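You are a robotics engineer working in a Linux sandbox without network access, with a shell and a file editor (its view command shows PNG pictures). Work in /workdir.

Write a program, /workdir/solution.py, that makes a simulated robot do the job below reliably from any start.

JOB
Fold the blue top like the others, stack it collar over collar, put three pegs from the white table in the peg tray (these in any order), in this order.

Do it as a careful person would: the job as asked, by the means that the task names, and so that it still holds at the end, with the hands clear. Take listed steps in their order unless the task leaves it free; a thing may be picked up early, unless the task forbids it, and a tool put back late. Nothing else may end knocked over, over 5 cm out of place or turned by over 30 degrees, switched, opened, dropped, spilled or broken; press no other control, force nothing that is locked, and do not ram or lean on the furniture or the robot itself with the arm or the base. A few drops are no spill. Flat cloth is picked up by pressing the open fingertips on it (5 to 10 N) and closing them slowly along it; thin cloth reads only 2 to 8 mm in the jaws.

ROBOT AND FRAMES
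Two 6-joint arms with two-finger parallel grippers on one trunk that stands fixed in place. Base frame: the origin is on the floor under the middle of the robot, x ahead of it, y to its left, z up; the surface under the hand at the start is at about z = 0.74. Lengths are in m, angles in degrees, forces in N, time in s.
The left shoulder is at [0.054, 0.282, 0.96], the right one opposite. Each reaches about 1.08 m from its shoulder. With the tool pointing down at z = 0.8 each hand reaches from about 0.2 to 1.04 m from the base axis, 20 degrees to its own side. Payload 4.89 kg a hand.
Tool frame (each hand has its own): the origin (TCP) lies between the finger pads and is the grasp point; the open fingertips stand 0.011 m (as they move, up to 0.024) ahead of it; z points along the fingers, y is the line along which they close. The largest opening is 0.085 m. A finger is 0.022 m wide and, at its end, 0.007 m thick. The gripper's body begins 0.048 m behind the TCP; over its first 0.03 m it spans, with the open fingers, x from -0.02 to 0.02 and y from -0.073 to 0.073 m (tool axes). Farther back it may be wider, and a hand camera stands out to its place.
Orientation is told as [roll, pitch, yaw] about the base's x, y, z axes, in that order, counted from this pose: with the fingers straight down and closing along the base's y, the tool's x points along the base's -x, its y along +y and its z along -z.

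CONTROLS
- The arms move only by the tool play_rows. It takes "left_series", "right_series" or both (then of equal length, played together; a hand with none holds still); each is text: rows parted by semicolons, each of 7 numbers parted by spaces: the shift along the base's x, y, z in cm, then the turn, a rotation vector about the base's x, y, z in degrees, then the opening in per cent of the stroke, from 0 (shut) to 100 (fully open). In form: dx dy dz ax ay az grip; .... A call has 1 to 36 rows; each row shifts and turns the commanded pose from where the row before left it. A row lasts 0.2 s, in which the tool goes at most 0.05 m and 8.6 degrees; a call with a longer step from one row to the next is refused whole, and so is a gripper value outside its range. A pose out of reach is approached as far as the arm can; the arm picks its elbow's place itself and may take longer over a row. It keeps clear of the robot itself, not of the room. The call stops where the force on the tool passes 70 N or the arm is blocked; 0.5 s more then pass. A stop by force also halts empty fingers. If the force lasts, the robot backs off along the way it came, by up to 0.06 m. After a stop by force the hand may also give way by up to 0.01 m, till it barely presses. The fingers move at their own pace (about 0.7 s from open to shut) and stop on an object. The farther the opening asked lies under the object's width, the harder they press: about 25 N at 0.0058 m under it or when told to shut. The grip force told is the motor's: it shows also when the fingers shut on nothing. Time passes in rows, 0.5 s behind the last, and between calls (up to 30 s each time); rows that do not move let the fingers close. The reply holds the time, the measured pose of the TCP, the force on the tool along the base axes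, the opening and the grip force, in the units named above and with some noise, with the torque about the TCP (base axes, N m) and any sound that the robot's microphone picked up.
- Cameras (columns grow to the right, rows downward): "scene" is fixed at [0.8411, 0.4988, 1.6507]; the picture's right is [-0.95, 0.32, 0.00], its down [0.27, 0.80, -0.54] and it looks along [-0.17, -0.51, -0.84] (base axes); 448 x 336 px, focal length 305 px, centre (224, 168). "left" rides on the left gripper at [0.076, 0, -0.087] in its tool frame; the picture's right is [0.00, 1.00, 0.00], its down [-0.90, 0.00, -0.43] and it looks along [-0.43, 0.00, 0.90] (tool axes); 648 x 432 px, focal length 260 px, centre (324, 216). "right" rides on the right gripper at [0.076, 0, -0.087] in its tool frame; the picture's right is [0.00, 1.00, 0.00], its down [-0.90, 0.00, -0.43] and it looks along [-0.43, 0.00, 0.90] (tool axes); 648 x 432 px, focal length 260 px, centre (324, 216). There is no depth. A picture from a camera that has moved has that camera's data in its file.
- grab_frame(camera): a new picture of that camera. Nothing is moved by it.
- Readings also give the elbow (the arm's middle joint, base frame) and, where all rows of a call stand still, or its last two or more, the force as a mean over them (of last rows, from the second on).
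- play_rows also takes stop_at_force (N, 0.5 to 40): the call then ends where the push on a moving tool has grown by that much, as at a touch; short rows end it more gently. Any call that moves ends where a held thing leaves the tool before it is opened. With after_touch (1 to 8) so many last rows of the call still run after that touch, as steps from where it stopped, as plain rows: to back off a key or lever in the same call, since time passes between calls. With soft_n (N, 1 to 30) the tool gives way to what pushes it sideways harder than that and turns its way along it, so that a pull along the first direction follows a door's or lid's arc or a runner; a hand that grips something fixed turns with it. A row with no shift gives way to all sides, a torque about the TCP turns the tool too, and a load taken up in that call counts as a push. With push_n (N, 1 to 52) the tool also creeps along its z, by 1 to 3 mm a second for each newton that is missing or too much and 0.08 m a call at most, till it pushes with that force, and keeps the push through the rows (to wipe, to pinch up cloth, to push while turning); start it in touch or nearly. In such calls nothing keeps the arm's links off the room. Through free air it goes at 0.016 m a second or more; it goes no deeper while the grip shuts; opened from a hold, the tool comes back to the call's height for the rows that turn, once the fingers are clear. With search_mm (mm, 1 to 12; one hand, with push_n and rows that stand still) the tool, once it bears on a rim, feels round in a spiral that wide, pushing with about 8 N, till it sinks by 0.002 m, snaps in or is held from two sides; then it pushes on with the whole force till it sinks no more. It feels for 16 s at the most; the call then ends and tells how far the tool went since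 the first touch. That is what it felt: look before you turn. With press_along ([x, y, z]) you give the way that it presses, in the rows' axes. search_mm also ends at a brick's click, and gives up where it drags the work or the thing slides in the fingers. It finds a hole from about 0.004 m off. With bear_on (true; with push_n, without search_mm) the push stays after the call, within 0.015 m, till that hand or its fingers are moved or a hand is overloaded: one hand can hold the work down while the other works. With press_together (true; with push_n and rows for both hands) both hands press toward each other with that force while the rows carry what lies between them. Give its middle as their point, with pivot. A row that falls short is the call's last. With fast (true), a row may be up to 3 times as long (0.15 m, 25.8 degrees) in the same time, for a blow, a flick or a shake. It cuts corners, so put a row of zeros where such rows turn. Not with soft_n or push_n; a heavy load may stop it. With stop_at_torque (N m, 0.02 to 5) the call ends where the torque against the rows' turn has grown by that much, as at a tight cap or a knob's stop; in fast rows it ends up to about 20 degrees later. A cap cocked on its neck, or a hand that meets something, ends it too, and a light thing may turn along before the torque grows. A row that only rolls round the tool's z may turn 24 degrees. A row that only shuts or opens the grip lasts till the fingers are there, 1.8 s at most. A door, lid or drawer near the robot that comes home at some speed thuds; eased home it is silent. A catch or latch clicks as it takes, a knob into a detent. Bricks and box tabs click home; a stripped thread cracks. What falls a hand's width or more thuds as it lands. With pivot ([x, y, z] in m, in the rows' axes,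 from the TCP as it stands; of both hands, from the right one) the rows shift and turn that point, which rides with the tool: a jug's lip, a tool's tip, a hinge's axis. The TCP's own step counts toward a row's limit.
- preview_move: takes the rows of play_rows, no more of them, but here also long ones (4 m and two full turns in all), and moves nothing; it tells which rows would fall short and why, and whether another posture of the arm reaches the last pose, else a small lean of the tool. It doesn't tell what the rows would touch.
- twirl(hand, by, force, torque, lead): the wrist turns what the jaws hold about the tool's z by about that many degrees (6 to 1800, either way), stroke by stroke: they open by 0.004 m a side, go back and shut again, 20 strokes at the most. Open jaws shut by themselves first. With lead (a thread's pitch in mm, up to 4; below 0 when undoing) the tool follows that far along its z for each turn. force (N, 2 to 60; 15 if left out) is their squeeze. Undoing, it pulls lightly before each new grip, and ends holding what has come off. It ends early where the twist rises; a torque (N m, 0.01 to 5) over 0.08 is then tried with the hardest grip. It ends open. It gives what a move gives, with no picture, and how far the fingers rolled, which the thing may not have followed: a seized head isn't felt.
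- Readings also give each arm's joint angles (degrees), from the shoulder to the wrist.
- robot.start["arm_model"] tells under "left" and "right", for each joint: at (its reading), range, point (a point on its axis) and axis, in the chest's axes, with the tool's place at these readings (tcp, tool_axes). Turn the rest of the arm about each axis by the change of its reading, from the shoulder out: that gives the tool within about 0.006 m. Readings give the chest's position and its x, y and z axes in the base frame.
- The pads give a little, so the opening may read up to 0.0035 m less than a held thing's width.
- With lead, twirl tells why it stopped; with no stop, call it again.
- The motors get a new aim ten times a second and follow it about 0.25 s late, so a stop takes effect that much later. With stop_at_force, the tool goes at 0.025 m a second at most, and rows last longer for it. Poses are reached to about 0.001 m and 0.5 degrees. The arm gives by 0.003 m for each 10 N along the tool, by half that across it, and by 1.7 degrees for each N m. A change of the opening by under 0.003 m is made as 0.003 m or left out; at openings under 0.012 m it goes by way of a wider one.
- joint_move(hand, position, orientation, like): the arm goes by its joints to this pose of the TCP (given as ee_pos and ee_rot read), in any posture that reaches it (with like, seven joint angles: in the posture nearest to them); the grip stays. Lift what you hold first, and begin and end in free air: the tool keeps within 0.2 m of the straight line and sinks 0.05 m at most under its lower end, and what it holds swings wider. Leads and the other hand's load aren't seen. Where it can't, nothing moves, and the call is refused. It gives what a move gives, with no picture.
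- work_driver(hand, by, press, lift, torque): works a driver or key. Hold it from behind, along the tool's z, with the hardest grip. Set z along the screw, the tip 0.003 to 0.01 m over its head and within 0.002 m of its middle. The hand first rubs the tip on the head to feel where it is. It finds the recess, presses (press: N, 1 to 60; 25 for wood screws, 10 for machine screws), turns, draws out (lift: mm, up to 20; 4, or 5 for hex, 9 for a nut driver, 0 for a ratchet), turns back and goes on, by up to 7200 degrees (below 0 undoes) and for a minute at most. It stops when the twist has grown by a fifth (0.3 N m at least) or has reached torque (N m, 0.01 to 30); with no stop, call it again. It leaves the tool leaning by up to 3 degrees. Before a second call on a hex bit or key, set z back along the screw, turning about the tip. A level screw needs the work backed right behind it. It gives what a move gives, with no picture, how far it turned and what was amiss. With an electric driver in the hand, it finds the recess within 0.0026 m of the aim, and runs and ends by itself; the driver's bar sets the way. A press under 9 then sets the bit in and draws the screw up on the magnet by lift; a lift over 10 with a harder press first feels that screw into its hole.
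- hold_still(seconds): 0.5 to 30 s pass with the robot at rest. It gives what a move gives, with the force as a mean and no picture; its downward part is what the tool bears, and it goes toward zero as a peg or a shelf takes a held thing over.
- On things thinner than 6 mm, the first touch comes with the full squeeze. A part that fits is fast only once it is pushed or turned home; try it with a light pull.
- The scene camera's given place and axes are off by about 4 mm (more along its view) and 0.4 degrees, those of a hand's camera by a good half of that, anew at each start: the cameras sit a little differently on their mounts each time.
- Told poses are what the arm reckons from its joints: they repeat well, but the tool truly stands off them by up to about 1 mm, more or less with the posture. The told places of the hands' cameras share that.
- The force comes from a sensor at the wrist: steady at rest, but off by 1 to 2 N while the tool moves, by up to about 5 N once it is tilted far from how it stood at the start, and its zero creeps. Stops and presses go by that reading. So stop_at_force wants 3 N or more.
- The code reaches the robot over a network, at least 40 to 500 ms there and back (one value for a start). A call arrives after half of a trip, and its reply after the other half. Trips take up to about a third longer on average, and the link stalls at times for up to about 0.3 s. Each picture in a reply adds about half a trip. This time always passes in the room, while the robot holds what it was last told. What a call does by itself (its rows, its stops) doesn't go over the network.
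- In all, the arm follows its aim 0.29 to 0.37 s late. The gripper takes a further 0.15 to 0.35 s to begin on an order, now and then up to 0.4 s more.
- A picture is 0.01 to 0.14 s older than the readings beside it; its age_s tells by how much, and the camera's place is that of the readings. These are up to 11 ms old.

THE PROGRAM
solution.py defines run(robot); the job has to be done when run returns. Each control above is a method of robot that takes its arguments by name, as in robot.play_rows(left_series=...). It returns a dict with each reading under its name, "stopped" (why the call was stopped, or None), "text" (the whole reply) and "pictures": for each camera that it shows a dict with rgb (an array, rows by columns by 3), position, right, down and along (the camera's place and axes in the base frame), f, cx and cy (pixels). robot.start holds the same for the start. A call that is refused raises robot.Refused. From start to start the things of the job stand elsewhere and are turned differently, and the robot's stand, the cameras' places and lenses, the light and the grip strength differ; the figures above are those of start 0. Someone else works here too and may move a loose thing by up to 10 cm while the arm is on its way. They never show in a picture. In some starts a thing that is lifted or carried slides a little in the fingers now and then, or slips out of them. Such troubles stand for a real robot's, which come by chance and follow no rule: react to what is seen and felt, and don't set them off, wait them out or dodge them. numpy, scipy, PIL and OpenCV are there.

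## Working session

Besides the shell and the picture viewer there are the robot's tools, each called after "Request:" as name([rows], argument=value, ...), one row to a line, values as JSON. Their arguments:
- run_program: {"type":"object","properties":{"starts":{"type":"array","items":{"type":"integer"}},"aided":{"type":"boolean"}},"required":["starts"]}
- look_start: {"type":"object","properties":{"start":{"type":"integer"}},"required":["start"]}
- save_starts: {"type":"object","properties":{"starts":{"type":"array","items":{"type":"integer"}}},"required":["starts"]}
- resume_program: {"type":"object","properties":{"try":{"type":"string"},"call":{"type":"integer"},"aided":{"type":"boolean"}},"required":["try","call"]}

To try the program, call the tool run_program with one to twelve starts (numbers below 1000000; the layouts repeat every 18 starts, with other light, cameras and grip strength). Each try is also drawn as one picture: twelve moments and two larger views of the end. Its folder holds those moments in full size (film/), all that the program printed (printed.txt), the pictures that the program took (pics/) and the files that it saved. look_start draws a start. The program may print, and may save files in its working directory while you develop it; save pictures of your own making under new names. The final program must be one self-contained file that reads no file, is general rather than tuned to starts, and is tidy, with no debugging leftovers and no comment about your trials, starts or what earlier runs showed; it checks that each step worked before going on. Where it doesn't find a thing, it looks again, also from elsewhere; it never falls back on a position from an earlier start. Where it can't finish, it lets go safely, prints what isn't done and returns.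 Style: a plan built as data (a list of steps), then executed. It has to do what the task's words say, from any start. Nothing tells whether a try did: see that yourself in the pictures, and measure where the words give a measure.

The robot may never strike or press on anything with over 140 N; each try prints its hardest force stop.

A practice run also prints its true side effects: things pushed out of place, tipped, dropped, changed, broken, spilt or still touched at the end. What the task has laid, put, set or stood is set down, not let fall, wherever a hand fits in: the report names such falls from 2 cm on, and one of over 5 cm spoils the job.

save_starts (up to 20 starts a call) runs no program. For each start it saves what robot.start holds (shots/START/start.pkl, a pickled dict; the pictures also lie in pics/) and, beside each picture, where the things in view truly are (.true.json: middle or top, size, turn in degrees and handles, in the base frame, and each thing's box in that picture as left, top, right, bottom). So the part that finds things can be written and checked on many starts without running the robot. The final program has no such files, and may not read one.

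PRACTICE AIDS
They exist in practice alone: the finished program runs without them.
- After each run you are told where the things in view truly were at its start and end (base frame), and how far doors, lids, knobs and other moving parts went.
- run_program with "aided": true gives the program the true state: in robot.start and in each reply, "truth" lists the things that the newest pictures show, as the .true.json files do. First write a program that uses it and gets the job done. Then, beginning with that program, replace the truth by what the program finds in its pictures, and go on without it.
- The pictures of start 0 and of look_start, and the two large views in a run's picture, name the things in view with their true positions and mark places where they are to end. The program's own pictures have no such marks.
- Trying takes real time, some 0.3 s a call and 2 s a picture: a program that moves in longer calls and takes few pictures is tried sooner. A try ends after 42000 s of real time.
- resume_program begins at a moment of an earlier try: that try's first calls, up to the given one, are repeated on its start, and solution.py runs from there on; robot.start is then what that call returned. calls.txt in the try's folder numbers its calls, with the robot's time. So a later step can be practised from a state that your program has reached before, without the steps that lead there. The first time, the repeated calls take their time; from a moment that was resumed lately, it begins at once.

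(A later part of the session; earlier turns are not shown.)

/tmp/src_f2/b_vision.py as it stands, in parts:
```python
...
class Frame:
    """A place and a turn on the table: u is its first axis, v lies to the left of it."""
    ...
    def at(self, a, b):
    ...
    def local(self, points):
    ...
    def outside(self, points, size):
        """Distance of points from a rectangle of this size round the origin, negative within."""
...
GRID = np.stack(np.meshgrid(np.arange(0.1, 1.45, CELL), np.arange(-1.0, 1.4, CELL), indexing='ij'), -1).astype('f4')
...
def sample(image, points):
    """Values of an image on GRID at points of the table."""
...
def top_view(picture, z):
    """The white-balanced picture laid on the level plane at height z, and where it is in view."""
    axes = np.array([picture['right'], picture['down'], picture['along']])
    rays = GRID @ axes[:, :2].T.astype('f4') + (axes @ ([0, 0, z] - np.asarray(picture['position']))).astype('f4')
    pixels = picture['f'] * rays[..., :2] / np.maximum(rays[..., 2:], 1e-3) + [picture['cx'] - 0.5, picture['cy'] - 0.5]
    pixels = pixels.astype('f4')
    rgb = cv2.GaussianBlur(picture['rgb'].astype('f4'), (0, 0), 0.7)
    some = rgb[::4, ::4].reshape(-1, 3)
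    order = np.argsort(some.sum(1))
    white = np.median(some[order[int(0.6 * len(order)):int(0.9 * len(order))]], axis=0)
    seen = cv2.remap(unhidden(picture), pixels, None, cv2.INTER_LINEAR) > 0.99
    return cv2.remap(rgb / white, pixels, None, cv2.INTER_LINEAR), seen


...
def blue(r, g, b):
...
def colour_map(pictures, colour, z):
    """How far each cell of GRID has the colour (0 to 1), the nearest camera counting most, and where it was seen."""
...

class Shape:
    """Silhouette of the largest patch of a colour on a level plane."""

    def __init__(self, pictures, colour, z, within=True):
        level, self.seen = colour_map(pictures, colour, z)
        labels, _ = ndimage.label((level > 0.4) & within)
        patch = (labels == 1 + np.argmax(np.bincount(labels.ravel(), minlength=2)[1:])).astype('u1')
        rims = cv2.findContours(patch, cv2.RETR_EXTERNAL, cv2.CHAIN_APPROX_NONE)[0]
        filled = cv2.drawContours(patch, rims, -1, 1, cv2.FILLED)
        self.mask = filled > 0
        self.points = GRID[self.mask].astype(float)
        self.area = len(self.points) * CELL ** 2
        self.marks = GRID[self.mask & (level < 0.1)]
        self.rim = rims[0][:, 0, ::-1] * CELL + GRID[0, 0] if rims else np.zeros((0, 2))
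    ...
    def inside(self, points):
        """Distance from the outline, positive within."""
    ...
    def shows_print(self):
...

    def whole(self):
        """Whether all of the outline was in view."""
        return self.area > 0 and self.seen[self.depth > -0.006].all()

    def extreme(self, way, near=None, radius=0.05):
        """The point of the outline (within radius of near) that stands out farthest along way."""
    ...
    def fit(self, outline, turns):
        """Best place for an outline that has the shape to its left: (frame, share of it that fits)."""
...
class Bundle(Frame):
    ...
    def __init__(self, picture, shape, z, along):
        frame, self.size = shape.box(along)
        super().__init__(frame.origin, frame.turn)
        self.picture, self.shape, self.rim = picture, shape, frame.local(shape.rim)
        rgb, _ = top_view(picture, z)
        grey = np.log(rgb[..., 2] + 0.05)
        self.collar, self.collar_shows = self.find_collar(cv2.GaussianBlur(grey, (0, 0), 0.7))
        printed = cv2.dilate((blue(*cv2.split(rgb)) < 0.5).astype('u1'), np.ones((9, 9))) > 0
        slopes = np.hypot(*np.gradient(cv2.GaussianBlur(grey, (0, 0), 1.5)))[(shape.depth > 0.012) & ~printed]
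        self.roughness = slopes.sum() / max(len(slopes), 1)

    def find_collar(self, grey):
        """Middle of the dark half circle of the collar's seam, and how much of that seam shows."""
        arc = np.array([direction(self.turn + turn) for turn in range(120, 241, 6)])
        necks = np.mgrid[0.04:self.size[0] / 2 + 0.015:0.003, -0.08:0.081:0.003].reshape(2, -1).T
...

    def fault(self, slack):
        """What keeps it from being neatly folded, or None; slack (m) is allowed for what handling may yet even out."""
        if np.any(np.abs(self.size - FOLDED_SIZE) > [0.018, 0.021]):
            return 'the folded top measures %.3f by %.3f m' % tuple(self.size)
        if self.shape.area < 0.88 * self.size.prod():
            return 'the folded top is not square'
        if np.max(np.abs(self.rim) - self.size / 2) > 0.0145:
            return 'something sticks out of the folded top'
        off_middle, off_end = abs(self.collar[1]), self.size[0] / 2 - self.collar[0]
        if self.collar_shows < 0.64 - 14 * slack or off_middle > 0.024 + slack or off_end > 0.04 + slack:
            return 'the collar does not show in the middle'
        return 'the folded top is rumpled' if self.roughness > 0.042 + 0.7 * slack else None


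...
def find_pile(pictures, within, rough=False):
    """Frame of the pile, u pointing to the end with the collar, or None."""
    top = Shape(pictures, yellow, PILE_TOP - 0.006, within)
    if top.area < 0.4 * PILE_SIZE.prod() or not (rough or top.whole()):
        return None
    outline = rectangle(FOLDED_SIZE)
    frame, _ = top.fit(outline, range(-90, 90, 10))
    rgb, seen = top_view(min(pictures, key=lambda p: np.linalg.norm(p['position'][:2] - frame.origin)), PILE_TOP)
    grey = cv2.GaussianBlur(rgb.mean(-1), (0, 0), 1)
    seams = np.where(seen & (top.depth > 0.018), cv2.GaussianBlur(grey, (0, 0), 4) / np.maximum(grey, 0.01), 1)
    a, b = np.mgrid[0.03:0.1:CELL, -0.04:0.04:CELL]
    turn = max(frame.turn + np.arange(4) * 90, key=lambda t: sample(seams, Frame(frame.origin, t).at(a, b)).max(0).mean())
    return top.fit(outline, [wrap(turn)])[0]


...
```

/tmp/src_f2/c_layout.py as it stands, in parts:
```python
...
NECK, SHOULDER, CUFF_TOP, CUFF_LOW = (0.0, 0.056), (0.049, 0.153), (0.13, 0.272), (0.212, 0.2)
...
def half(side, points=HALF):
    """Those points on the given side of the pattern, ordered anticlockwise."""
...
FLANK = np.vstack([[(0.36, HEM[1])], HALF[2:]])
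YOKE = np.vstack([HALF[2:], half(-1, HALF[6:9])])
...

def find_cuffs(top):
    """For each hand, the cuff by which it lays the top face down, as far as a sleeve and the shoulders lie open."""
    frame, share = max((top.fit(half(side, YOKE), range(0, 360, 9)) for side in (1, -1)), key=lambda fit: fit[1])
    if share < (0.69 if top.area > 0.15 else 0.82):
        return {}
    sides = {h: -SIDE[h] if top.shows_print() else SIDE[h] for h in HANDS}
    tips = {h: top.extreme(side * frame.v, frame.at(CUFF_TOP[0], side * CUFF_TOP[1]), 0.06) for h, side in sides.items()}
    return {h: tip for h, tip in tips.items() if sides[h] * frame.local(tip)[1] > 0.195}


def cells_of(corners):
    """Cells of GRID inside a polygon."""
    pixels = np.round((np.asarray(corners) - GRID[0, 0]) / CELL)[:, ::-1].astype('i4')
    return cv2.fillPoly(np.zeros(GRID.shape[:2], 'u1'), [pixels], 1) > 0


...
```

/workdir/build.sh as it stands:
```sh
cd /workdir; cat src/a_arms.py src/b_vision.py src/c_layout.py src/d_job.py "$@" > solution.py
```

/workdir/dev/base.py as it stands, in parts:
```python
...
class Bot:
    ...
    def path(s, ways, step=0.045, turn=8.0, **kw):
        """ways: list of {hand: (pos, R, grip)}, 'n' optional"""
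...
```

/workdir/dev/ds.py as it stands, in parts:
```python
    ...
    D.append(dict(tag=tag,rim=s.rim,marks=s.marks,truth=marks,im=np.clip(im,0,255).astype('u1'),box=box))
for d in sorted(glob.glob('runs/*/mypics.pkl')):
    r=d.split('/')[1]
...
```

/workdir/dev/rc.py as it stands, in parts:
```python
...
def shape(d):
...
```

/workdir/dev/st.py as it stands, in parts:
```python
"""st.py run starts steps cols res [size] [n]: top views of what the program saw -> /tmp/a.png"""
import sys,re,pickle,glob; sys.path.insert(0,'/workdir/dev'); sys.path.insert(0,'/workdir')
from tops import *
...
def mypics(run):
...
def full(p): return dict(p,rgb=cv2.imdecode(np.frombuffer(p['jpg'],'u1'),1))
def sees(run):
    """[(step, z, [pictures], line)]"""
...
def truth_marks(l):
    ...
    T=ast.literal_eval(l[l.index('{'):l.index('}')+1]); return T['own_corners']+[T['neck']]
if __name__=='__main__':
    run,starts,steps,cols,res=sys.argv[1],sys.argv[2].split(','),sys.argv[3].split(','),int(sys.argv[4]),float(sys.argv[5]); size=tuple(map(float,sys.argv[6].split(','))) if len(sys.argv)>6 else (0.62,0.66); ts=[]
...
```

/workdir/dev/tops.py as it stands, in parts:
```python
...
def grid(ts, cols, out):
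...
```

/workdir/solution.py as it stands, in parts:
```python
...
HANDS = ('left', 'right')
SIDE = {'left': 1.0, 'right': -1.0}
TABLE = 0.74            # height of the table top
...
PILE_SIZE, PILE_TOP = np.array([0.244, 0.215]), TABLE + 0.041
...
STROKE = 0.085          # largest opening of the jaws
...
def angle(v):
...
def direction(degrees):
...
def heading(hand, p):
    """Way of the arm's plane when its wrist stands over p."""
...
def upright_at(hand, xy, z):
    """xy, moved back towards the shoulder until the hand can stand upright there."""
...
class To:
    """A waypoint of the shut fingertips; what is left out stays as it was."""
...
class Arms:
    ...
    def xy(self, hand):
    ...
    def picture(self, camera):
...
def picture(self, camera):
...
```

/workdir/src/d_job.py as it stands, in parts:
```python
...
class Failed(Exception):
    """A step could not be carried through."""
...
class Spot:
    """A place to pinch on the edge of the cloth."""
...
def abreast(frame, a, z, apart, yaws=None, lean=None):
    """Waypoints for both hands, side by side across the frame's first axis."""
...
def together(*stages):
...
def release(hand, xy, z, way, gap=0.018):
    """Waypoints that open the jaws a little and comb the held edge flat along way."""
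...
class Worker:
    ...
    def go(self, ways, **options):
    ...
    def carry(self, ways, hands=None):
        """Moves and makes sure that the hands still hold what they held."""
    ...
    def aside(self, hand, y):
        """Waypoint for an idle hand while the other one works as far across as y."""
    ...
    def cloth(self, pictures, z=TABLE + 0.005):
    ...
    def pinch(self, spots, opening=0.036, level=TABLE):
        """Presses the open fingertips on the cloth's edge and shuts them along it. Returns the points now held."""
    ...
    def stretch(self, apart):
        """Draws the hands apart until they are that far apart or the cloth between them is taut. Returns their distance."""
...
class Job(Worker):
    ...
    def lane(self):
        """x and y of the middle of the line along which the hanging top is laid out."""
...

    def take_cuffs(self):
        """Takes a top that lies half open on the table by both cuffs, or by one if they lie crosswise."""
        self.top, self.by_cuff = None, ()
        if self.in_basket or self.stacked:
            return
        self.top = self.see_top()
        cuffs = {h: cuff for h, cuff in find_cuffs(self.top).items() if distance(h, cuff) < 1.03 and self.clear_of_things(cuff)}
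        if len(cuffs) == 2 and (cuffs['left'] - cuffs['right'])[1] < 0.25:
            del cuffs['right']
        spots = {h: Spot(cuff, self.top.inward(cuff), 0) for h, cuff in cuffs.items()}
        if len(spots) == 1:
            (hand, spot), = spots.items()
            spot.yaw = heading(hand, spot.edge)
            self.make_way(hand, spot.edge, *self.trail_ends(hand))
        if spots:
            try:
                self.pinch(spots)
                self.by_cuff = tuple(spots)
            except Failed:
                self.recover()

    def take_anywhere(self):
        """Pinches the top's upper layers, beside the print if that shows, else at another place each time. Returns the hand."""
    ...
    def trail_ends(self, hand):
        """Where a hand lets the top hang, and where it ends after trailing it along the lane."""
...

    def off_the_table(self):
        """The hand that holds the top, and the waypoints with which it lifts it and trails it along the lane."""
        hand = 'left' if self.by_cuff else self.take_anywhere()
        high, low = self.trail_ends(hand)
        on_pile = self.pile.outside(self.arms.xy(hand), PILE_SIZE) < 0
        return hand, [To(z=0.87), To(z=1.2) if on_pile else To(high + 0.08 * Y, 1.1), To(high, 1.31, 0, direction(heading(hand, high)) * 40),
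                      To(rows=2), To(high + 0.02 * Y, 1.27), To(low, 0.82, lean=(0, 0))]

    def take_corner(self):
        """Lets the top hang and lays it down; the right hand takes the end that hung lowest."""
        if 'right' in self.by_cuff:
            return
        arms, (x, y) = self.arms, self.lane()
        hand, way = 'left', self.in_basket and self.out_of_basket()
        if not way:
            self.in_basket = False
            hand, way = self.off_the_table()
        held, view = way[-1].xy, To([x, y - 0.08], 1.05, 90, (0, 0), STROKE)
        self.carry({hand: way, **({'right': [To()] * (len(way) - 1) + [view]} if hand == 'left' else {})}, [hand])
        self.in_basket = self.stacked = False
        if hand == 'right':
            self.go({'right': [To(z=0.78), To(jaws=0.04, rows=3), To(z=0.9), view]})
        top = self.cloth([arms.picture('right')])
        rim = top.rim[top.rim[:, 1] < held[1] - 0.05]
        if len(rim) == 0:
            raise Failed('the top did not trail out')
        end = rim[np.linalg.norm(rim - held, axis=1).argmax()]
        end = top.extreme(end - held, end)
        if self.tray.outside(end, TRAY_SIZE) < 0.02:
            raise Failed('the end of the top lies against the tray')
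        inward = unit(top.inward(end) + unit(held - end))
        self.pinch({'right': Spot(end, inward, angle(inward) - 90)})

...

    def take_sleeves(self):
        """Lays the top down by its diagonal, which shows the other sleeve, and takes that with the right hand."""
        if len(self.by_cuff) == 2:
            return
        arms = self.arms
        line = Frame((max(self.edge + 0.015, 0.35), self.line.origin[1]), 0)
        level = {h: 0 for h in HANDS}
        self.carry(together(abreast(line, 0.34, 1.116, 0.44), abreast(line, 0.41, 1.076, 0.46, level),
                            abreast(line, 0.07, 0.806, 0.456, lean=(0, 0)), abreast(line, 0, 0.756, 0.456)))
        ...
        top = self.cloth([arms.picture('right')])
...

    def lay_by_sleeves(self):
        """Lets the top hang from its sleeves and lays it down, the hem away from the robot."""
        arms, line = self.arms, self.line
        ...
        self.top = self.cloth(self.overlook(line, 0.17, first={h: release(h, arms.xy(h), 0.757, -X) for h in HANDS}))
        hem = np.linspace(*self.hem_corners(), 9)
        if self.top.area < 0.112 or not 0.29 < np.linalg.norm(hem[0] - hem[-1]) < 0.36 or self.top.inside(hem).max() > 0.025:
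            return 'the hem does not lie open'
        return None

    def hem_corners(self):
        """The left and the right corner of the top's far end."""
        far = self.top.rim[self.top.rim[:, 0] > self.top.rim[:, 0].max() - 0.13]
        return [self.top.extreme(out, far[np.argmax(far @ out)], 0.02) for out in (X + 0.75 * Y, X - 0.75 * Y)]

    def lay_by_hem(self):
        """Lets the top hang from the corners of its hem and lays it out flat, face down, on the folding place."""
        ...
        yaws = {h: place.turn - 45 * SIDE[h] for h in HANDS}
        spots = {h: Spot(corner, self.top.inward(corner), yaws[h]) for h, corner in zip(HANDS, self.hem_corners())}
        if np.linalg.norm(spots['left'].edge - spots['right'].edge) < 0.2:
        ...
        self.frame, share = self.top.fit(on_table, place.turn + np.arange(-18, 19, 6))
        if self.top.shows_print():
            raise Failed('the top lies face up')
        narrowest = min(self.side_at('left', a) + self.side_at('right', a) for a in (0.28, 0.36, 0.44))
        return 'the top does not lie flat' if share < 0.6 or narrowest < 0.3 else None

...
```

View /tmp/a.png

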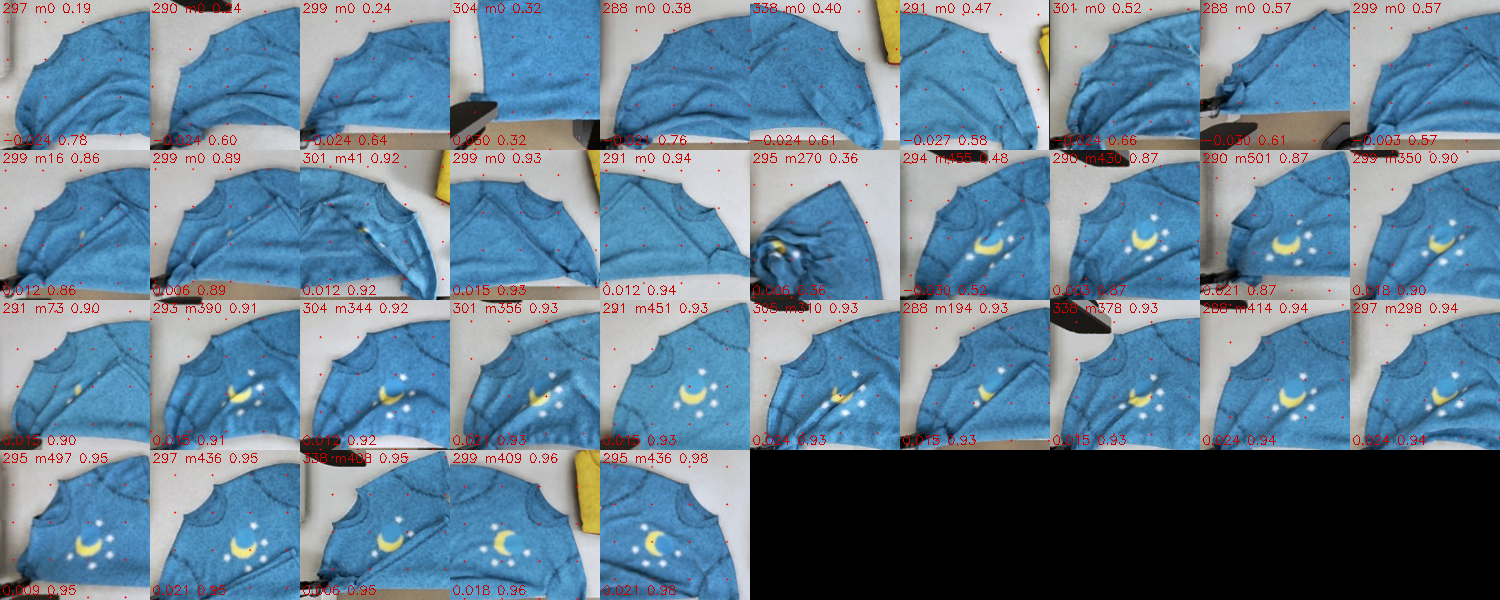

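```bash
cd /workdir; python3 - <<'E'
import re
def sub(path, old, new):
    s=open(path).read(); assert s.count(old)==1,(path,old[:60],s.count(old)); open(path,'w').write(s.replace(old,new))
V,L,J='src/b_vision.py','src/c_layout.py','src/d_job.py'
# --- vision
sub(V,'''class Shape:
    """Silhouette of the largest patch of a colour on a level plane."""

    def __init__(self, pictures, colour, z, within=True):
        level, self.seen = colour_map(pictures, colour, z)
''','''def nearest_view(pictures, point, z):
    """top_view of the picture that was taken nearest to point."""
    return top_view(min(pictures, key=lambda p: np.linalg.norm(p['position'][:2] - point)), z)


def find_collar(rgb, necks, towards):
    """Of the given places, the one with the dark half circle of the front collar's seam round it, and how much of that shows."""
    grey = cv2.GaussianBlur(np.log(rgb[..., 2] + 0.05), (0, 0), 0.7)
    arc = np.array([direction(angle(towards) + turn) for turn in range(-60, 61, 6)])
    scores = []
    for radius in (0.058, 0.064):
        inner, on, outer = (sample(grey, necks[:, None] + arc * (radius + d)) for d in (-0.007, 0, 0.007))
        scores.append(np.tanh(((inner + outer) / 2 - on) / 0.05).mean(1))
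    scores = np.max(scores, axis=0)
    return necks[scores.argmax()], scores.max()


class Shape:
    """Silhouette of the largest patch of a colour on a level plane."""

    def __init__(self, pictures, colour, z, within=True):
        self.pictures, self.z = pictures, z
        level, self.seen = colour_map(pictures, colour, z)
''')
sub(V,'''    def whole(self):
''','''    def shows_front(self, neck):
        """Whether the print shows, or the front of the collar; neck is a frame that points down the body."""
        rgb, _ = nearest_view(self.pictures, neck.origin, self.z)
        places = neck.at(*np.mgrid[-0.009:0.031:0.003, -0.03:0.031:0.003].reshape(2, -1))
        return self.shows_print() or find_collar(rgb, places, neck.u)[1] > 0.75

    def whole(self):
''')
s=open(V).read()
a=s.index("        rgb, _ = top_view(picture, z)\n        grey = np.log(rgb[..., 2] + 0.05)"); b=s.index("    def fault(self, slack):")
s=s[:a]+'''        rgb, _ = top_view(picture, z)
        places = self.at(*np.mgrid[0.04:self.size[0] / 2 + 0.015:0.003, -0.08:0.081:0.003].reshape(2, -1))
        collar, self.collar_shows = find_collar(rgb, places, -self.u)
        self.collar = self.local(collar)
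        printed = cv2.dilate((blue(*cv2.split(rgb)) < 0.5).astype('u1'), np.ones((9, 9))) > 0
        grey = cv2.GaussianBlur(np.log(rgb[..., 2] + 0.05), (0, 0), 1.5)
        slopes = np.hypot(*np.gradient(grey))[(shape.depth > 0.012) & ~printed]
        self.roughness = slopes.sum() / max(len(slopes), 1)

'''+s[b:]
open(V,'w').write(s)
sub(V,"rgb, seen = top_view(min(pictures, key=lambda p: np.linalg.norm(p['position'][:2] - frame.origin)), PILE_TOP)","rgb, seen = nearest_view(pictures, frame.origin, PILE_TOP)")
# --- layout
s=open(L).read(); a=s.index('def find_cuffs'); b=s.index('def cells_of')
s=s[:a]+'''def hem_corners(top):
    """The left and the right corner of the top's far end."""
    far = top.rim[top.rim[:, 0] > top.rim[:, 0].max() - 0.13]
    return [top.extreme(out, far[np.argmax(far @ out)], 0.02) for out in (X + 0.75 * Y, X - 0.75 * Y)]


def hem_lies_open(top):
    """Whether the top's far end is as straight and as wide as its hem."""
    hem = np.linspace(*hem_corners(top), 9)
    return 0.29 < np.linalg.norm(hem[0] - hem[-1]) < 0.36 and top.inside(hem).max() < 0.025


def find_cuffs(top):
    """For each hand, the cuff by which it lays the top face down, as far as the hem, or a sleeve and the shoulders, lie open."""
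    ends = [top.extreme([-0.4, SIDE[h]]) for h in HANDS]
    if 0.09 < top.area < 0.145 and hem_lies_open(top) and (ends[0] - ends[1])[1] > 0.42:
        return dict(zip(HANDS, ends[::-1] if top.shows_print() else ends))
    frame, share = max((top.fit(half(side, YOKE), range(0, 360, 9)) for side in (1, -1)), key=lambda fit: fit[1])
    if share < (0.69 if top.area > 0.15 else 0.82):
        return {}
    face = -1 if top.shows_front(frame) else 1
    sides = {h: face * SIDE[h] for h in HANDS}
    tips = {h: top.extreme(side * frame.v, frame.at(CUFF_TOP[0], side * CUFF_TOP[1]), 0.06) for h, side in sides.items()}
    return {h: tip for h, tip in tips.items() if sides[h] * frame.local(tip)[1] > 0.195}


'''+s[b:]
open(L,'w').write(s)
# --- job
sub(J,'''        """Takes a top that lies half open on the table by both cuffs, or by one if they lie crosswise."""
        self.top, self.by_cuff = None, ()
''','''        """Takes a top that lies half open on the table by both cuffs; by one if they lie crosswise or both were of no use."""
        both_tried = len(self.by_cuff) == 2
        self.top, self.by_cuff = None, ()
''')
sub(J,"if len(cuffs) == 2 and (cuffs['left'] - cuffs['right'])[1] < 0.25:","if len(cuffs) == 2 and (both_tried or (cuffs['left'] - cuffs['right'])[1] < 0.25):")
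sub(J,'''    def off_the_table(self):
        """The hand that holds the top, and the waypoints with which it lifts it and trails it along the lane."""
        hand = 'left' if self.by_cuff else self.take_anywhere()
        high, low = self.trail_ends(hand)
        on_pile = self.pile.outside(self.arms.xy(hand), PILE_SIZE) < 0
        return hand, [To(z=0.87), To(z=1.2) if on_pile else To(high + 0.08 * Y, 1.1), To(high, 1.31, 0, direction(heading(hand, high)) * 40),
                      To(rows=2), To(high + 0.02 * Y, 1.27), To(low, 0.82, lean=(0, 0))]
''','''    def trail(self, hand):
        """Waypoints with which a hand lifts the top that it holds and trails it along the lane."""
        high, low = self.trail_ends(hand)
        on_pile = self.pile.outside(self.arms.xy(hand), PILE_SIZE) < 0
        return [To(z=0.87), To(z=1.2) if on_pile else To(high + 0.08 * Y, 1.1), To(high, 1.31, 0, direction(heading(hand, high)) * 40),
                To(rows=2), To(high + 0.02 * Y, 1.27), To(low, 0.82, lean=(0, 0))]
''')
sub(J,'''            hand, way = self.off_the_table()
''','''            hand = 'left' if self.by_cuff else self.take_anywhere()
            way = self.trail(hand)
''')
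s=open(J).read(); a=s.index('    def take_sleeves(self):'); b=s.index('    def lay_by_sleeves(self):')
s=s[:a]+'''    def lay_by_diagonal(self):
        """Lays the top down by the two corners that the hands hold; the right hand lets go and looks at it."""
        arms, apart = self.arms, 0.456
        line = Frame((max(self.edge + 0.015, np.clip(self.edge + 0.06, 0.35, 0.62)), self.line.origin[1]), 0)
        gap = np.linalg.norm(arms.aim['left'][:3] - arms.aim['right'][:3])
        if gap < 0.385:
            self.carry(together(abreast(line, 0.34, 1.116, max(gap, 0.26))))
            apart = self.stretch(apart)
        self.carry(together(abreast(line, 0.34, 1.116, apart - 0.016), abreast(line, 0.41, 1.076, apart + 0.004, {h: 0 for h in HANDS}),
                            abreast(line, 0.07, 0.806, apart, lean=(0, 0)), abreast(line, 0, 0.756, apart)))
        view = To(upright_at('right', line.at(0.23, -0.09), 1.13), 1.13, 90, jaws=STROKE)
        self.go({'right': release('right', arms.xy('right'), 0.756, -X) + [view]})
        pictures = [arms.picture('right')]
        if Shape(pictures, blue, TABLE + 0.005, GRID[..., 0] > self.edge).area < 0.04:
            self.go({'right': [self.aside('right', self.trail_ends('left')[0][1])]})
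            self.carry({'left': self.trail('left')})
            raise Failed('too little of the top came to lie on the table')
        return self.cloth(pictures)

    def take_sleeves(self):
        """Lays the top down by its diagonal, which shows the other sleeve, and takes that with the right hand."""
        if len(self.by_cuff) == 2:
            return
        top = self.lay_by_diagonal()
        frame, share = top.fit(half(1, FLANK), range(180, 270, 8))
        tip, held = top.extreme(frame.v, frame.at(*CUFF_TOP), 0.06), self.arms.xy('left')
        if not top.shows_front(frame) or np.linalg.norm(find_cuffs(top).get('left', held) - held) > 0.2:
            raise Failed('the left hand does not hold its sleeve')
        if share < 0.58 or not 0.33 < np.linalg.norm(tip - held) < 0.56:
            raise Failed('the second sleeve does not show')
        self.pinch({'right': Spot(tip, -frame.v, angle(-frame.v) - 90)})

'''+s[b:]
open(J,'w').write(s)
sub(J,'''        hem = np.linspace(*self.hem_corners(), 9)
        if self.top.area < 0.112 or not 0.29 < np.linalg.norm(hem[0] - hem[-1]) < 0.36 or self.top.inside(hem).max() > 0.025:
            return 'the hem does not lie open'
        return None

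    def hem_corners(self):
        """The left and the right corner of the top's far end."""
        far = self.top.rim[self.top.rim[:, 0] > self.top.rim[:, 0].max() - 0.13]
        return [self.top.extreme(out, far[np.argmax(far @ out)], 0.02) for out in (X + 0.75 * Y, X - 0.75 * Y)]
''','''        if self.top.shows_print():
            raise Failed('the top lies face up')
        return None if self.top.area > 0.112 and hem_lies_open(self.top) else 'the hem does not lie open'
''')
sub(J,"zip(HANDS, self.hem_corners())","zip(HANDS, hem_corners(self.top))")
E
sh build.sh; python3 -m pyflakes solution.py 2>/dev/null
cat > dev/fc2.py <<'E'
import sys,glob,pickle; sys.path.insert(0,'/workdir/dev')
from st import *
from multiprocessing import Pool
def one(a):
    r,k,t,p,l=a
    Ps=[full(q) for q in p]; Ps=[{k:(np.array(v) if k=='position' else v) for k,v in q.items()} for q in Ps]; top=S.Shape(Ps,S.blue,0.745)
    if top.area<0.02: return None
    c=S.find_cuffs(top); T=truth_marks(l); res=''
    if T: res=' '.join('%s:%.0f'%(h[0],100*np.linalg.norm(p-np.array(T[3 if h=='left' else 2][:2]))) for h,p in c.items())
    bad=T and any(np.linalg.norm(p-np.array(T[3 if h=='left' else 2][:2]))>0.07 for h,p in c.items())
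    extra=''
    if t=='take_sleeves':
        frame, share = top.fit(S.half(1, S.FLANK), range(180, 270, 8)); extra='front %d sh %.2f'%(top.shows_front(frame),share)
    im=view(p,0.745,(0.7,0.7),0.0036,f'{r[9:]} {t[5:]} m{len(top.marks)}',marks=T); im=cv2.resize(im,(195,195))
    cv2.putText(im,f'{top.area:.3f} {res}',(2,176),0,0.42,(200,0,0),1); cv2.putText(im,extra,(2,190),0,0.42,(200,0,0),1)
    return dict(r=r,t=t,n=len(c),bad=bool(bad),im=im,m=len(top.marks),area=top.area,extra=extra,open=S.hem_lies_open(top))
if __name__=='__main__':
    J=[]
    for d in sorted(glob.glob('runs/*/mypics.pkl')):
        r=d.split('/')[1]
        if r[:3]>='016': J+=[(r,k,t,p,l) for k,(t,z,p,l) in enumerate(sees(r)) if t in('take_sleeves','take_cuffs','lay_by_sleeves','lay_by_hem')]
    with Pool(2) as P: R=[x for x in P.map(one,J) if x]
    pickle.dump(R,open('/tmp/fc2.pkl','wb'))
    import collections
    print(collections.Counter((x['t'],x['n'],x['bad']) for x in R))
    print('lay_by_sleeves marks',sorted(x['m'] for x in R if x['t']=='lay_by_sleeves')[-8:])
    grid([x['im'] for x in R if x['bad']]+[x['im'] for x in R if x['t']=='take_cuffs' and x['n']==0],8,'/tmp/a.png')
E
time python3 dev/fc2.py
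```

```text
Counter({('take_sleeves', 2, False): 87, ('lay_by_sleeves', 2, False): 68, ('take_cuffs', 2, False): 38, ('lay_by_hem', 2, False): 35, ('take_sleeves', 0, False): 24, ('take_cuffs', 0, False): 11, ('take_sleeves', 2, True): 8, ('lay_by_sleeves', 0, False): 7, ('lay_by_hem', 1, False): 6, ('lay_by_hem', 2, True): 6, ('take_sleeves', 1, False): 6, ('take_cuffs', 2, True): 5, ('lay_by_hem', 0, False): 2, ('take_cuffs', 1, True): 2, ('lay_by_sleeves', 1, False): 1, ('lay_by_sleeves', 2, True): 1, ('take_cuffs', 1, False): 1, ('take_sleeves', 1, True): 1})
lay_by_sleeves marks [0, 0, 0, 0, 0, 0, 0, 0]
real	1m57.113s
user	3m41.915s
sys	0m8.247s
```

View /tmp/a.png

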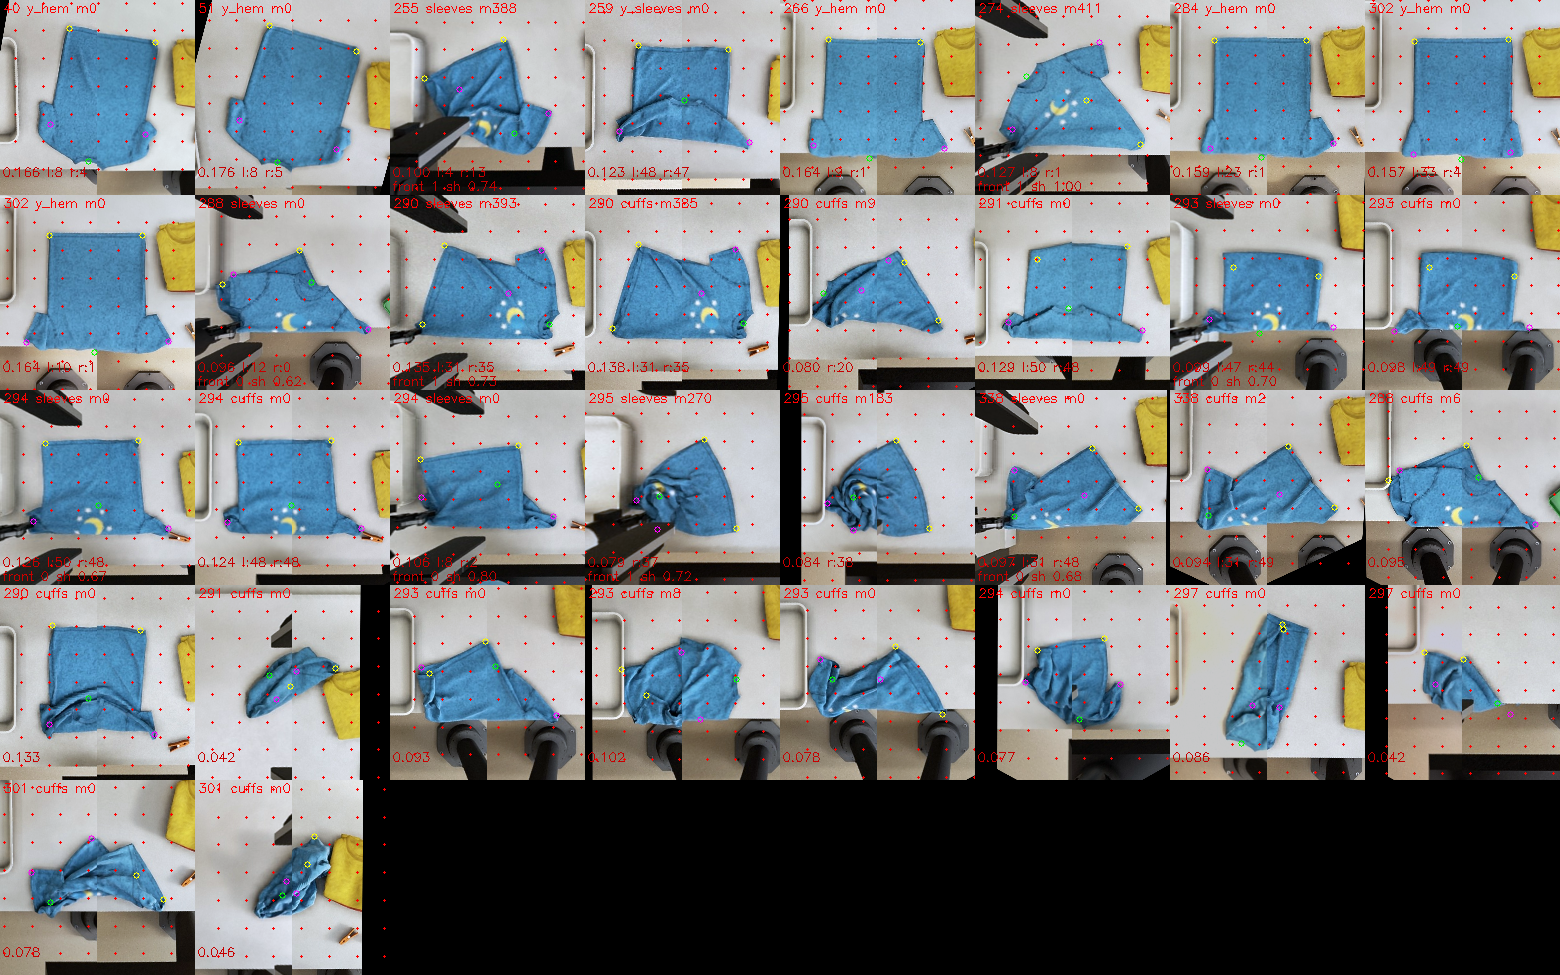

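```bash
cd /workdir; cat > dev/fc3.py <<'E'
import sys,glob,pickle; sys.path.insert(0,'/workdir/dev')
from st import *
from multiprocessing import Pool
def one(a):
    r,k,t,p,l=a
    Ps=[full(q) for q in p]; Ps=[{k:(np.array(v) if k=='position' else v) for k,v in q.items()} for q in Ps]; top=S.Shape(Ps,S.blue,0.745)
    if top.area<0.09 or not S.hem_lies_open(top): return None
    T=truth_marks(l); ends=[top.extreme([-0.4,S.SIDE[h]]) for h in S.HANDS]
    hem=np.linspace(*S.hem_corners(top),9); conc=top.inside(hem).min()
    mid=(ends[0]+ends[1])/2; f=S.Frame(mid,S.angle(ends[0]-ends[1])-90)
    rgb,_=S.nearest_view(Ps,mid,0.745); n,s=S.find_collar(rgb,f.at(*np.mgrid[0.04:0.18:0.004,-0.06:0.061:0.004].reshape(2,-1)),-f.u)
    e=[np.linalg.norm(ends[0]-T[3][:2]),np.linalg.norm(ends[1]-T[2][:2])] if T else [0,0]
    return (t,r[:3]+r[9:],round(top.area,3),round((ends[0]-ends[1])[1],2),round(conc,3),round(s,2),np.round(f.local(n),2).tolist(),len(top.marks),np.round(e,2).tolist())
if __name__=='__main__':
    J=[]
    for d in sorted(glob.glob('runs/*/mypics.pkl')):
        r=d.split('/')[1]
        if r[:3]>='016': J+=[(r,k,t,p,l) for k,(t,z,p,l) in enumerate(sees(r)) if t in('take_sleeves','take_cuffs','lay_by_sleeves','lay_by_hem')]
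    with Pool(2) as P: R=[x for x in P.map(one,J) if x]
    pickle.dump(R,open('/tmp/fc3.pkl','wb'))
    half=[x for x in R if x[2]<0.15]; good=[x for x in half if max(x[8])<0.12]
    print('face down, half open:',len(good),sorted(x[5] for x in good))
    print('conc',sorted(x[4] for x in R)[:12]); print('apart',sorted(x[3] for x in R)[:12]); print('areas',sorted(x[2] for x in R if 0.13<x[2]<0.16))
    for x in half:
        if max(x[8])>=0.12: print(x)
    print('flat',sorted(max(x[8]) for x in R if x[2]>=0.15))
E
time python3 dev/fc3.py | sed 's/np.float[0-9]*//g'
```

```text
face down, half open: 104 [(0.28), (0.39), (0.39), (0.5), (0.54), (0.55), (0.55), (0.56), (0.58), (0.6), (0.61), (0.63), (0.68), (0.68), (0.7), (0.7), (0.71), (0.74), (0.77), (0.78), (0.79), (0.8), (0.82), (0.83), (0.83), (0.83), (0.84), (0.84), (0.84), (0.85), (0.85), (0.85), (0.86), (0.87), (0.87), (0.87), (0.88), (0.88), (0.88), (0.88), (0.88), (0.88), (0.89), (0.89), (0.89), (0.89), (0.9), (0.9), (0.9), (0.9), (0.9), (0.91), (0.91), (0.91), (0.91), (0.91), (0.91), (0.91), (0.91), (0.91), (0.91), (0.91), (0.92), (0.92), (0.92), (0.92), (0.92), (0.93), (0.93), (0.93), (0.93), (0.93), (0.93), (0.93), (0.93), (0.93), (0.94), (0.94), (0.94), (0.94), (0.94), (0.94), (0.94), (0.94), (0.95), (0.95), (0.95), (0.95), (0.95), (0.95), (0.95), (0.96), (0.96), (0.96), (0.96), (0.96), (0.96), (0.96), (0.96), (0.96), (0.97), (0.98), (0.98), (0.98)]
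conc [(-0.046), (-0.046), (-0.045), (-0.044), (-0.006), (-0.005), (-0.004), (-0.003), (-0.002), (-0.002), (-0.002), (-0.002)]
apart [(0.39), (0.39), (0.39), (0.39), (0.39), (0.4), (0.4), (0.4), (0.41), (0.41), (0.41), (0.41)]
areas [0.131, 0.131, 0.131, 0.131, 0.131, 0.131, 0.131, 0.131, 0.131, 0.131, 0.131, 0.133, 0.133, 0.133, 0.133, 0.133, 0.133, 0.133, 0.133, 0.134, 0.135, 0.138, 0.14, 0.157, 0.158, 0.159]
('take_sleeves', '018255', 0.1, (0.44), (0.002), (0.56), [0.04, 0.05], 388, [0.45, 0.34])
('lay_by_sleeves', '018259', 0.123, (0.48), (0.0), (0.42), [0.08, 0.03], 0, [0.48, 0.47])
('take_sleeves', '021288', 0.096, (0.54), (0.001), (0.87), [0.13, -0.04], 0, [0.12, 0.0])
('take_sleeves', '021290', 0.135, (0.49), (-0.046), (0.58), [0.11, -0.05], 393, [0.53, 0.22])
('take_cuffs', '021290', 0.138, (0.48), (-0.044), (0.49), [0.05, -0.03], 385, [0.53, 0.22])
('take_sleeves', '021291', 0.122, (0.39), (0.002), (0.52), [0.16, -0.05], 0, [0.4, 0.46])
('take_cuffs', '021291', 0.129, (0.5), (0.002), (0.71), [0.13, 0.03], 0, [0.5, 0.48])
('take_sleeves', '021293', 0.099, (0.46), (0.002), (0.6), [0.08, -0.05], 0, [0.47, 0.44])
('take_cuffs', '021293', 0.098, (0.48), (0.002), (0.68), [0.08, -0.06], 0, [0.49, 0.49])
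('take_sleeves', '021294', 0.126, (0.5), (0.002), (0.54), [0.04, 0.05], 0, [0.5, 0.48])
('take_cuffs', '021294', 0.124, (0.48), (0.002), (0.63), [0.05, -0.04], 0, [0.48, 0.48])
('take_sleeves', '021338', 0.097, (0.5), (-0.045), (0.65), [0.09, -0.04], 0, [0.31, 0.48])
('take_cuffs', '021338', 0.094, (0.5), (-0.046), (0.59), [0.08, 0.06], 2, [0.31, 0.49])
flat [0.01, 0.01, 0.02, 0.03, 0.04, 0.04, 0.04, 0.05, 0.05, 0.05, 0.05, 0.05, 0.05, 0.05, 0.05, 0.05, 0.06, 0.06, 0.06, 0.06, 0.06, 0.06, 0.06, 0.06, 0.06, 0.06, 0.06, 0.06, 0.06, 0.06, 0.06, 0.06, 0.06, 0.06, 0.06, 0.06, 0.06, 0.06, 0.06, 0.06, 0.07, 0.07, 0.07, 0.07, 0.07, 0.07, 0.07, 0.07]
real	0m35.829s
user	1m5.773s
sys	0m4.103s
```

```bash
cd /workdir; python3 - <<'E'
def sub(path, old, new):
    s=open(path).read(); assert s.count(old)==1,(path,old[:60],s.count(old)); open(path,'w').write(s.replace(old,new))
V,L,J='src/b_vision.py','src/c_layout.py','src/d_job.py'
s=open(V).read(); a=s.index('    def shows_front'); b=s.index('    def whole(self)')
s=s[:a]+'''    def shows_collar(self, neck, towards, within):
        """Whether the front of the collar shows about neck, bulging that way."""
        rgb, _ = nearest_view(self.pictures, neck, self.z)
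        places = neck + np.mgrid[-within:within:0.003, -within:within:0.003].reshape(2, -1).T
        return find_collar(rgb, places, towards)[1] > 0.75

    def shows_front(self, frame):
        """Whether the shoulders of a top that lies in this frame are face up."""
        return self.shows_print() or self.shows_collar(frame.at(0.016, 0), frame.u, 0.022)

'''+s[b:]
open(V,'w').write(s)
sub(L,"and top.inside(hem).max() < 0.025","and np.abs(top.inside(hem)).max() < 0.025")
sub(L,'''    ends = [top.extreme([-0.4, SIDE[h]]) for h in HANDS]
    if 0.09 < top.area < 0.145 and hem_lies_open(top) and (ends[0] - ends[1])[1] > 0.42:
        return dict(zip(HANDS, ends[::-1] if top.shows_print() else ends))
''','''    if top.area < 0.09:
        return {}
    ends, flat = [top.extreme([-0.4, SIDE[h]]) for h in HANDS], top.area > 0.15
    if hem_lies_open(top) and (ends[0] - ends[1])[1] > 0.38:
        # Unless it lies flat, the shoulders are turned over onto the body.
        face_down = not top.shows_print() and (flat or top.shows_collar(np.mean(ends, axis=0) + 0.11 * X, -X, 0.06))
        return dict(zip(HANDS, ends if face_down else ends[::-1]))
''')
sub(L,"share < (0.69 if top.area > 0.15 else 0.82)","share < (0.69 if flat else 0.82)")
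E
sh build.sh; sed -i "s/    grid(\[x\['im'\] for x in R if x\['bad'\]\].*/    print([(x['r'],x['extra']) for x in R if x['t']=='take_sleeves' and x['m']>60 and 'front 0' in x['extra']]); grid([x['im'] for x in R if x['bad'] and x['t']!='lay_by_sleeves']+[x['im'] for x in R if x['t']=='take_sleeves' and x['m']<=60 and 'front 1' in x['extra']],8,'\/tmp\/a.png')/" dev/fc2.py; time python3 dev/fc2.py
```

```text
Counter({('take_sleeves', 2, False): 84, ('lay_by_sleeves', 2, False): 70, ('lay_by_hem', 2, False): 46, ('take_cuffs', 2, False): 35, ('take_sleeves', 0, False): 26, ('take_cuffs', 0, False): 14, ('take_sleeves', 2, True): 10, ('take_cuffs', 2, True): 7, ('take_sleeves', 1, False): 6, ('lay_by_sleeves', 2, True): 3, ('lay_by_sleeves', 0, False): 3, ('lay_by_hem', 2, True): 3, ('lay_by_sleeves', 1, False): 1, ('take_cuffs', 1, False): 1})
lay_by_sleeves marks [0, 0, 0, 0, 0, 0, 0, 0]
[]
real	1m56.381s
user	3m38.739s
sys	0m8.365s
```

View /tmp/a.png

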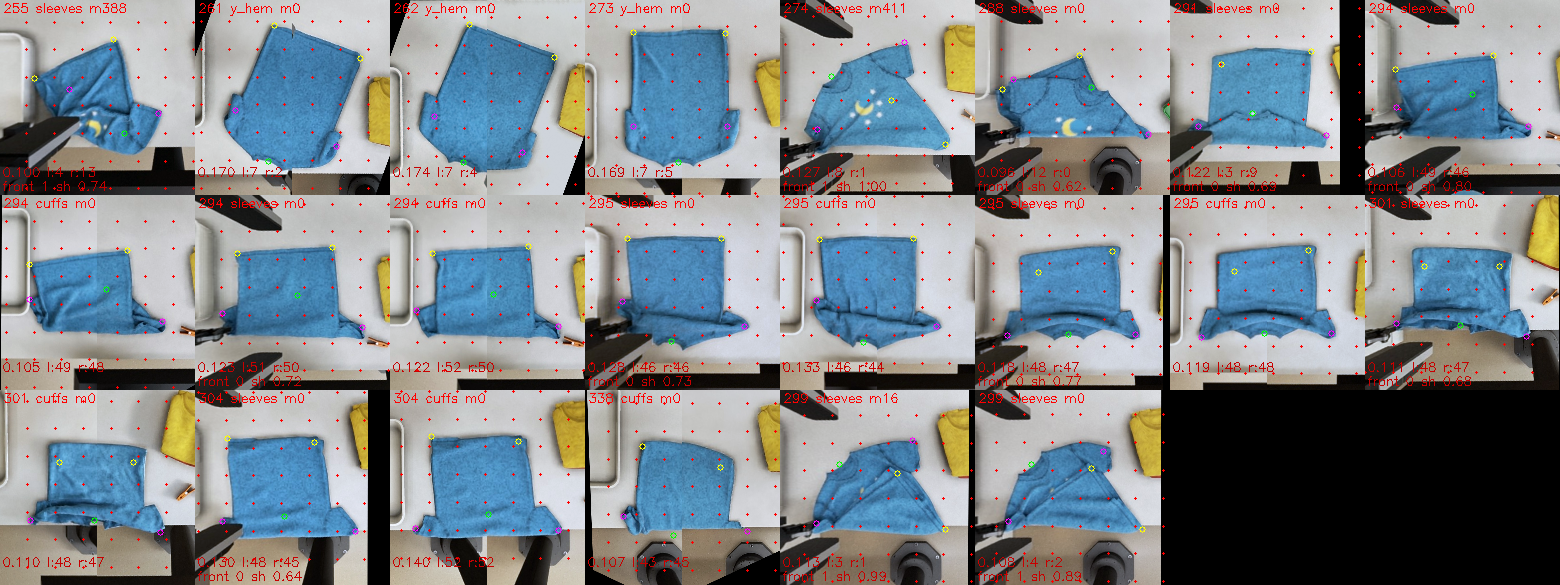

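```bash
cd /workdir; cat > dev/fc3.py <<'E'
import sys,glob,pickle; sys.path.insert(0,'/workdir/dev')
from st import *
from multiprocessing import Pool
def one(a):
    r,k,t,p,l=a
    Ps=[full(q) for q in p]; Ps=[{k:(np.array(v) if k=='position' else v) for k,v in q.items()} for q in Ps]; top=S.Shape(Ps,S.blue,0.745)
    if top.area<0.09 or not S.hem_lies_open(top): return None
    T=truth_marks(l); ends=[top.extreme([-0.4,S.SIDE[h]]) for h in S.HANDS]
    e=[np.linalg.norm(ends[0]-T[3][:2]),np.linalg.norm(ends[1]-T[2][:2])] if T else [0,0]
    mid=(ends[0]+ends[1])/2
    near=np.linalg.norm(S.GRID-mid-0.04*S.X,axis=-1)<0.08
    y=S.Shape(Ps,S.yellow,0.745,near)
    return (t,r[:3]+r[9:],round(top.area,3),len(y.points),len(top.marks),bool(max(e)>0.12))
if __name__=='__main__':
    J=[]
    for d in sorted(glob.glob('runs/*/mypics.pkl')):
        r=d.split('/')[1]
        if r[:3]>='016': J+=[(r,k,t,p,l) for k,(t,z,p,l) in enumerate(sees(r)) if t in('take_sleeves','take_cuffs','lay_by_sleeves','lay_by_hem')]
    with Pool(2) as P: R=[x for x in P.map(one,J) if x]
    print('face down',sorted(x[3] for x in R if not x[5])[-10:])
    for x in R:
        if x[5]: print(x)
E
time python3 dev/fc3.py | sed 's/np.float[0-9]*//g'
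```

```text
face down [0, 0, 0, 0, 0, 0, 0, 0, 0, 0]
('take_sleeves', '018255', 0.1, 0, 388, True)
('lay_by_sleeves', '018259', 0.123, 0, 0, True)
('take_sleeves', '021288', 0.096, 155, 0, True)
('take_sleeves', '021291', 0.122, 0, 0, True)
('take_cuffs', '021291', 0.129, 0, 0, True)
('take_sleeves', '021293', 0.099, 154, 0, True)
('take_cuffs', '021293', 0.098, 169, 0, True)
('take_sleeves', '021294', 0.126, 218, 0, True)
('take_cuffs', '021294', 0.124, 167, 0, True)
real	1m2.534s
user	1m47.619s
sys	0m6.364s
```

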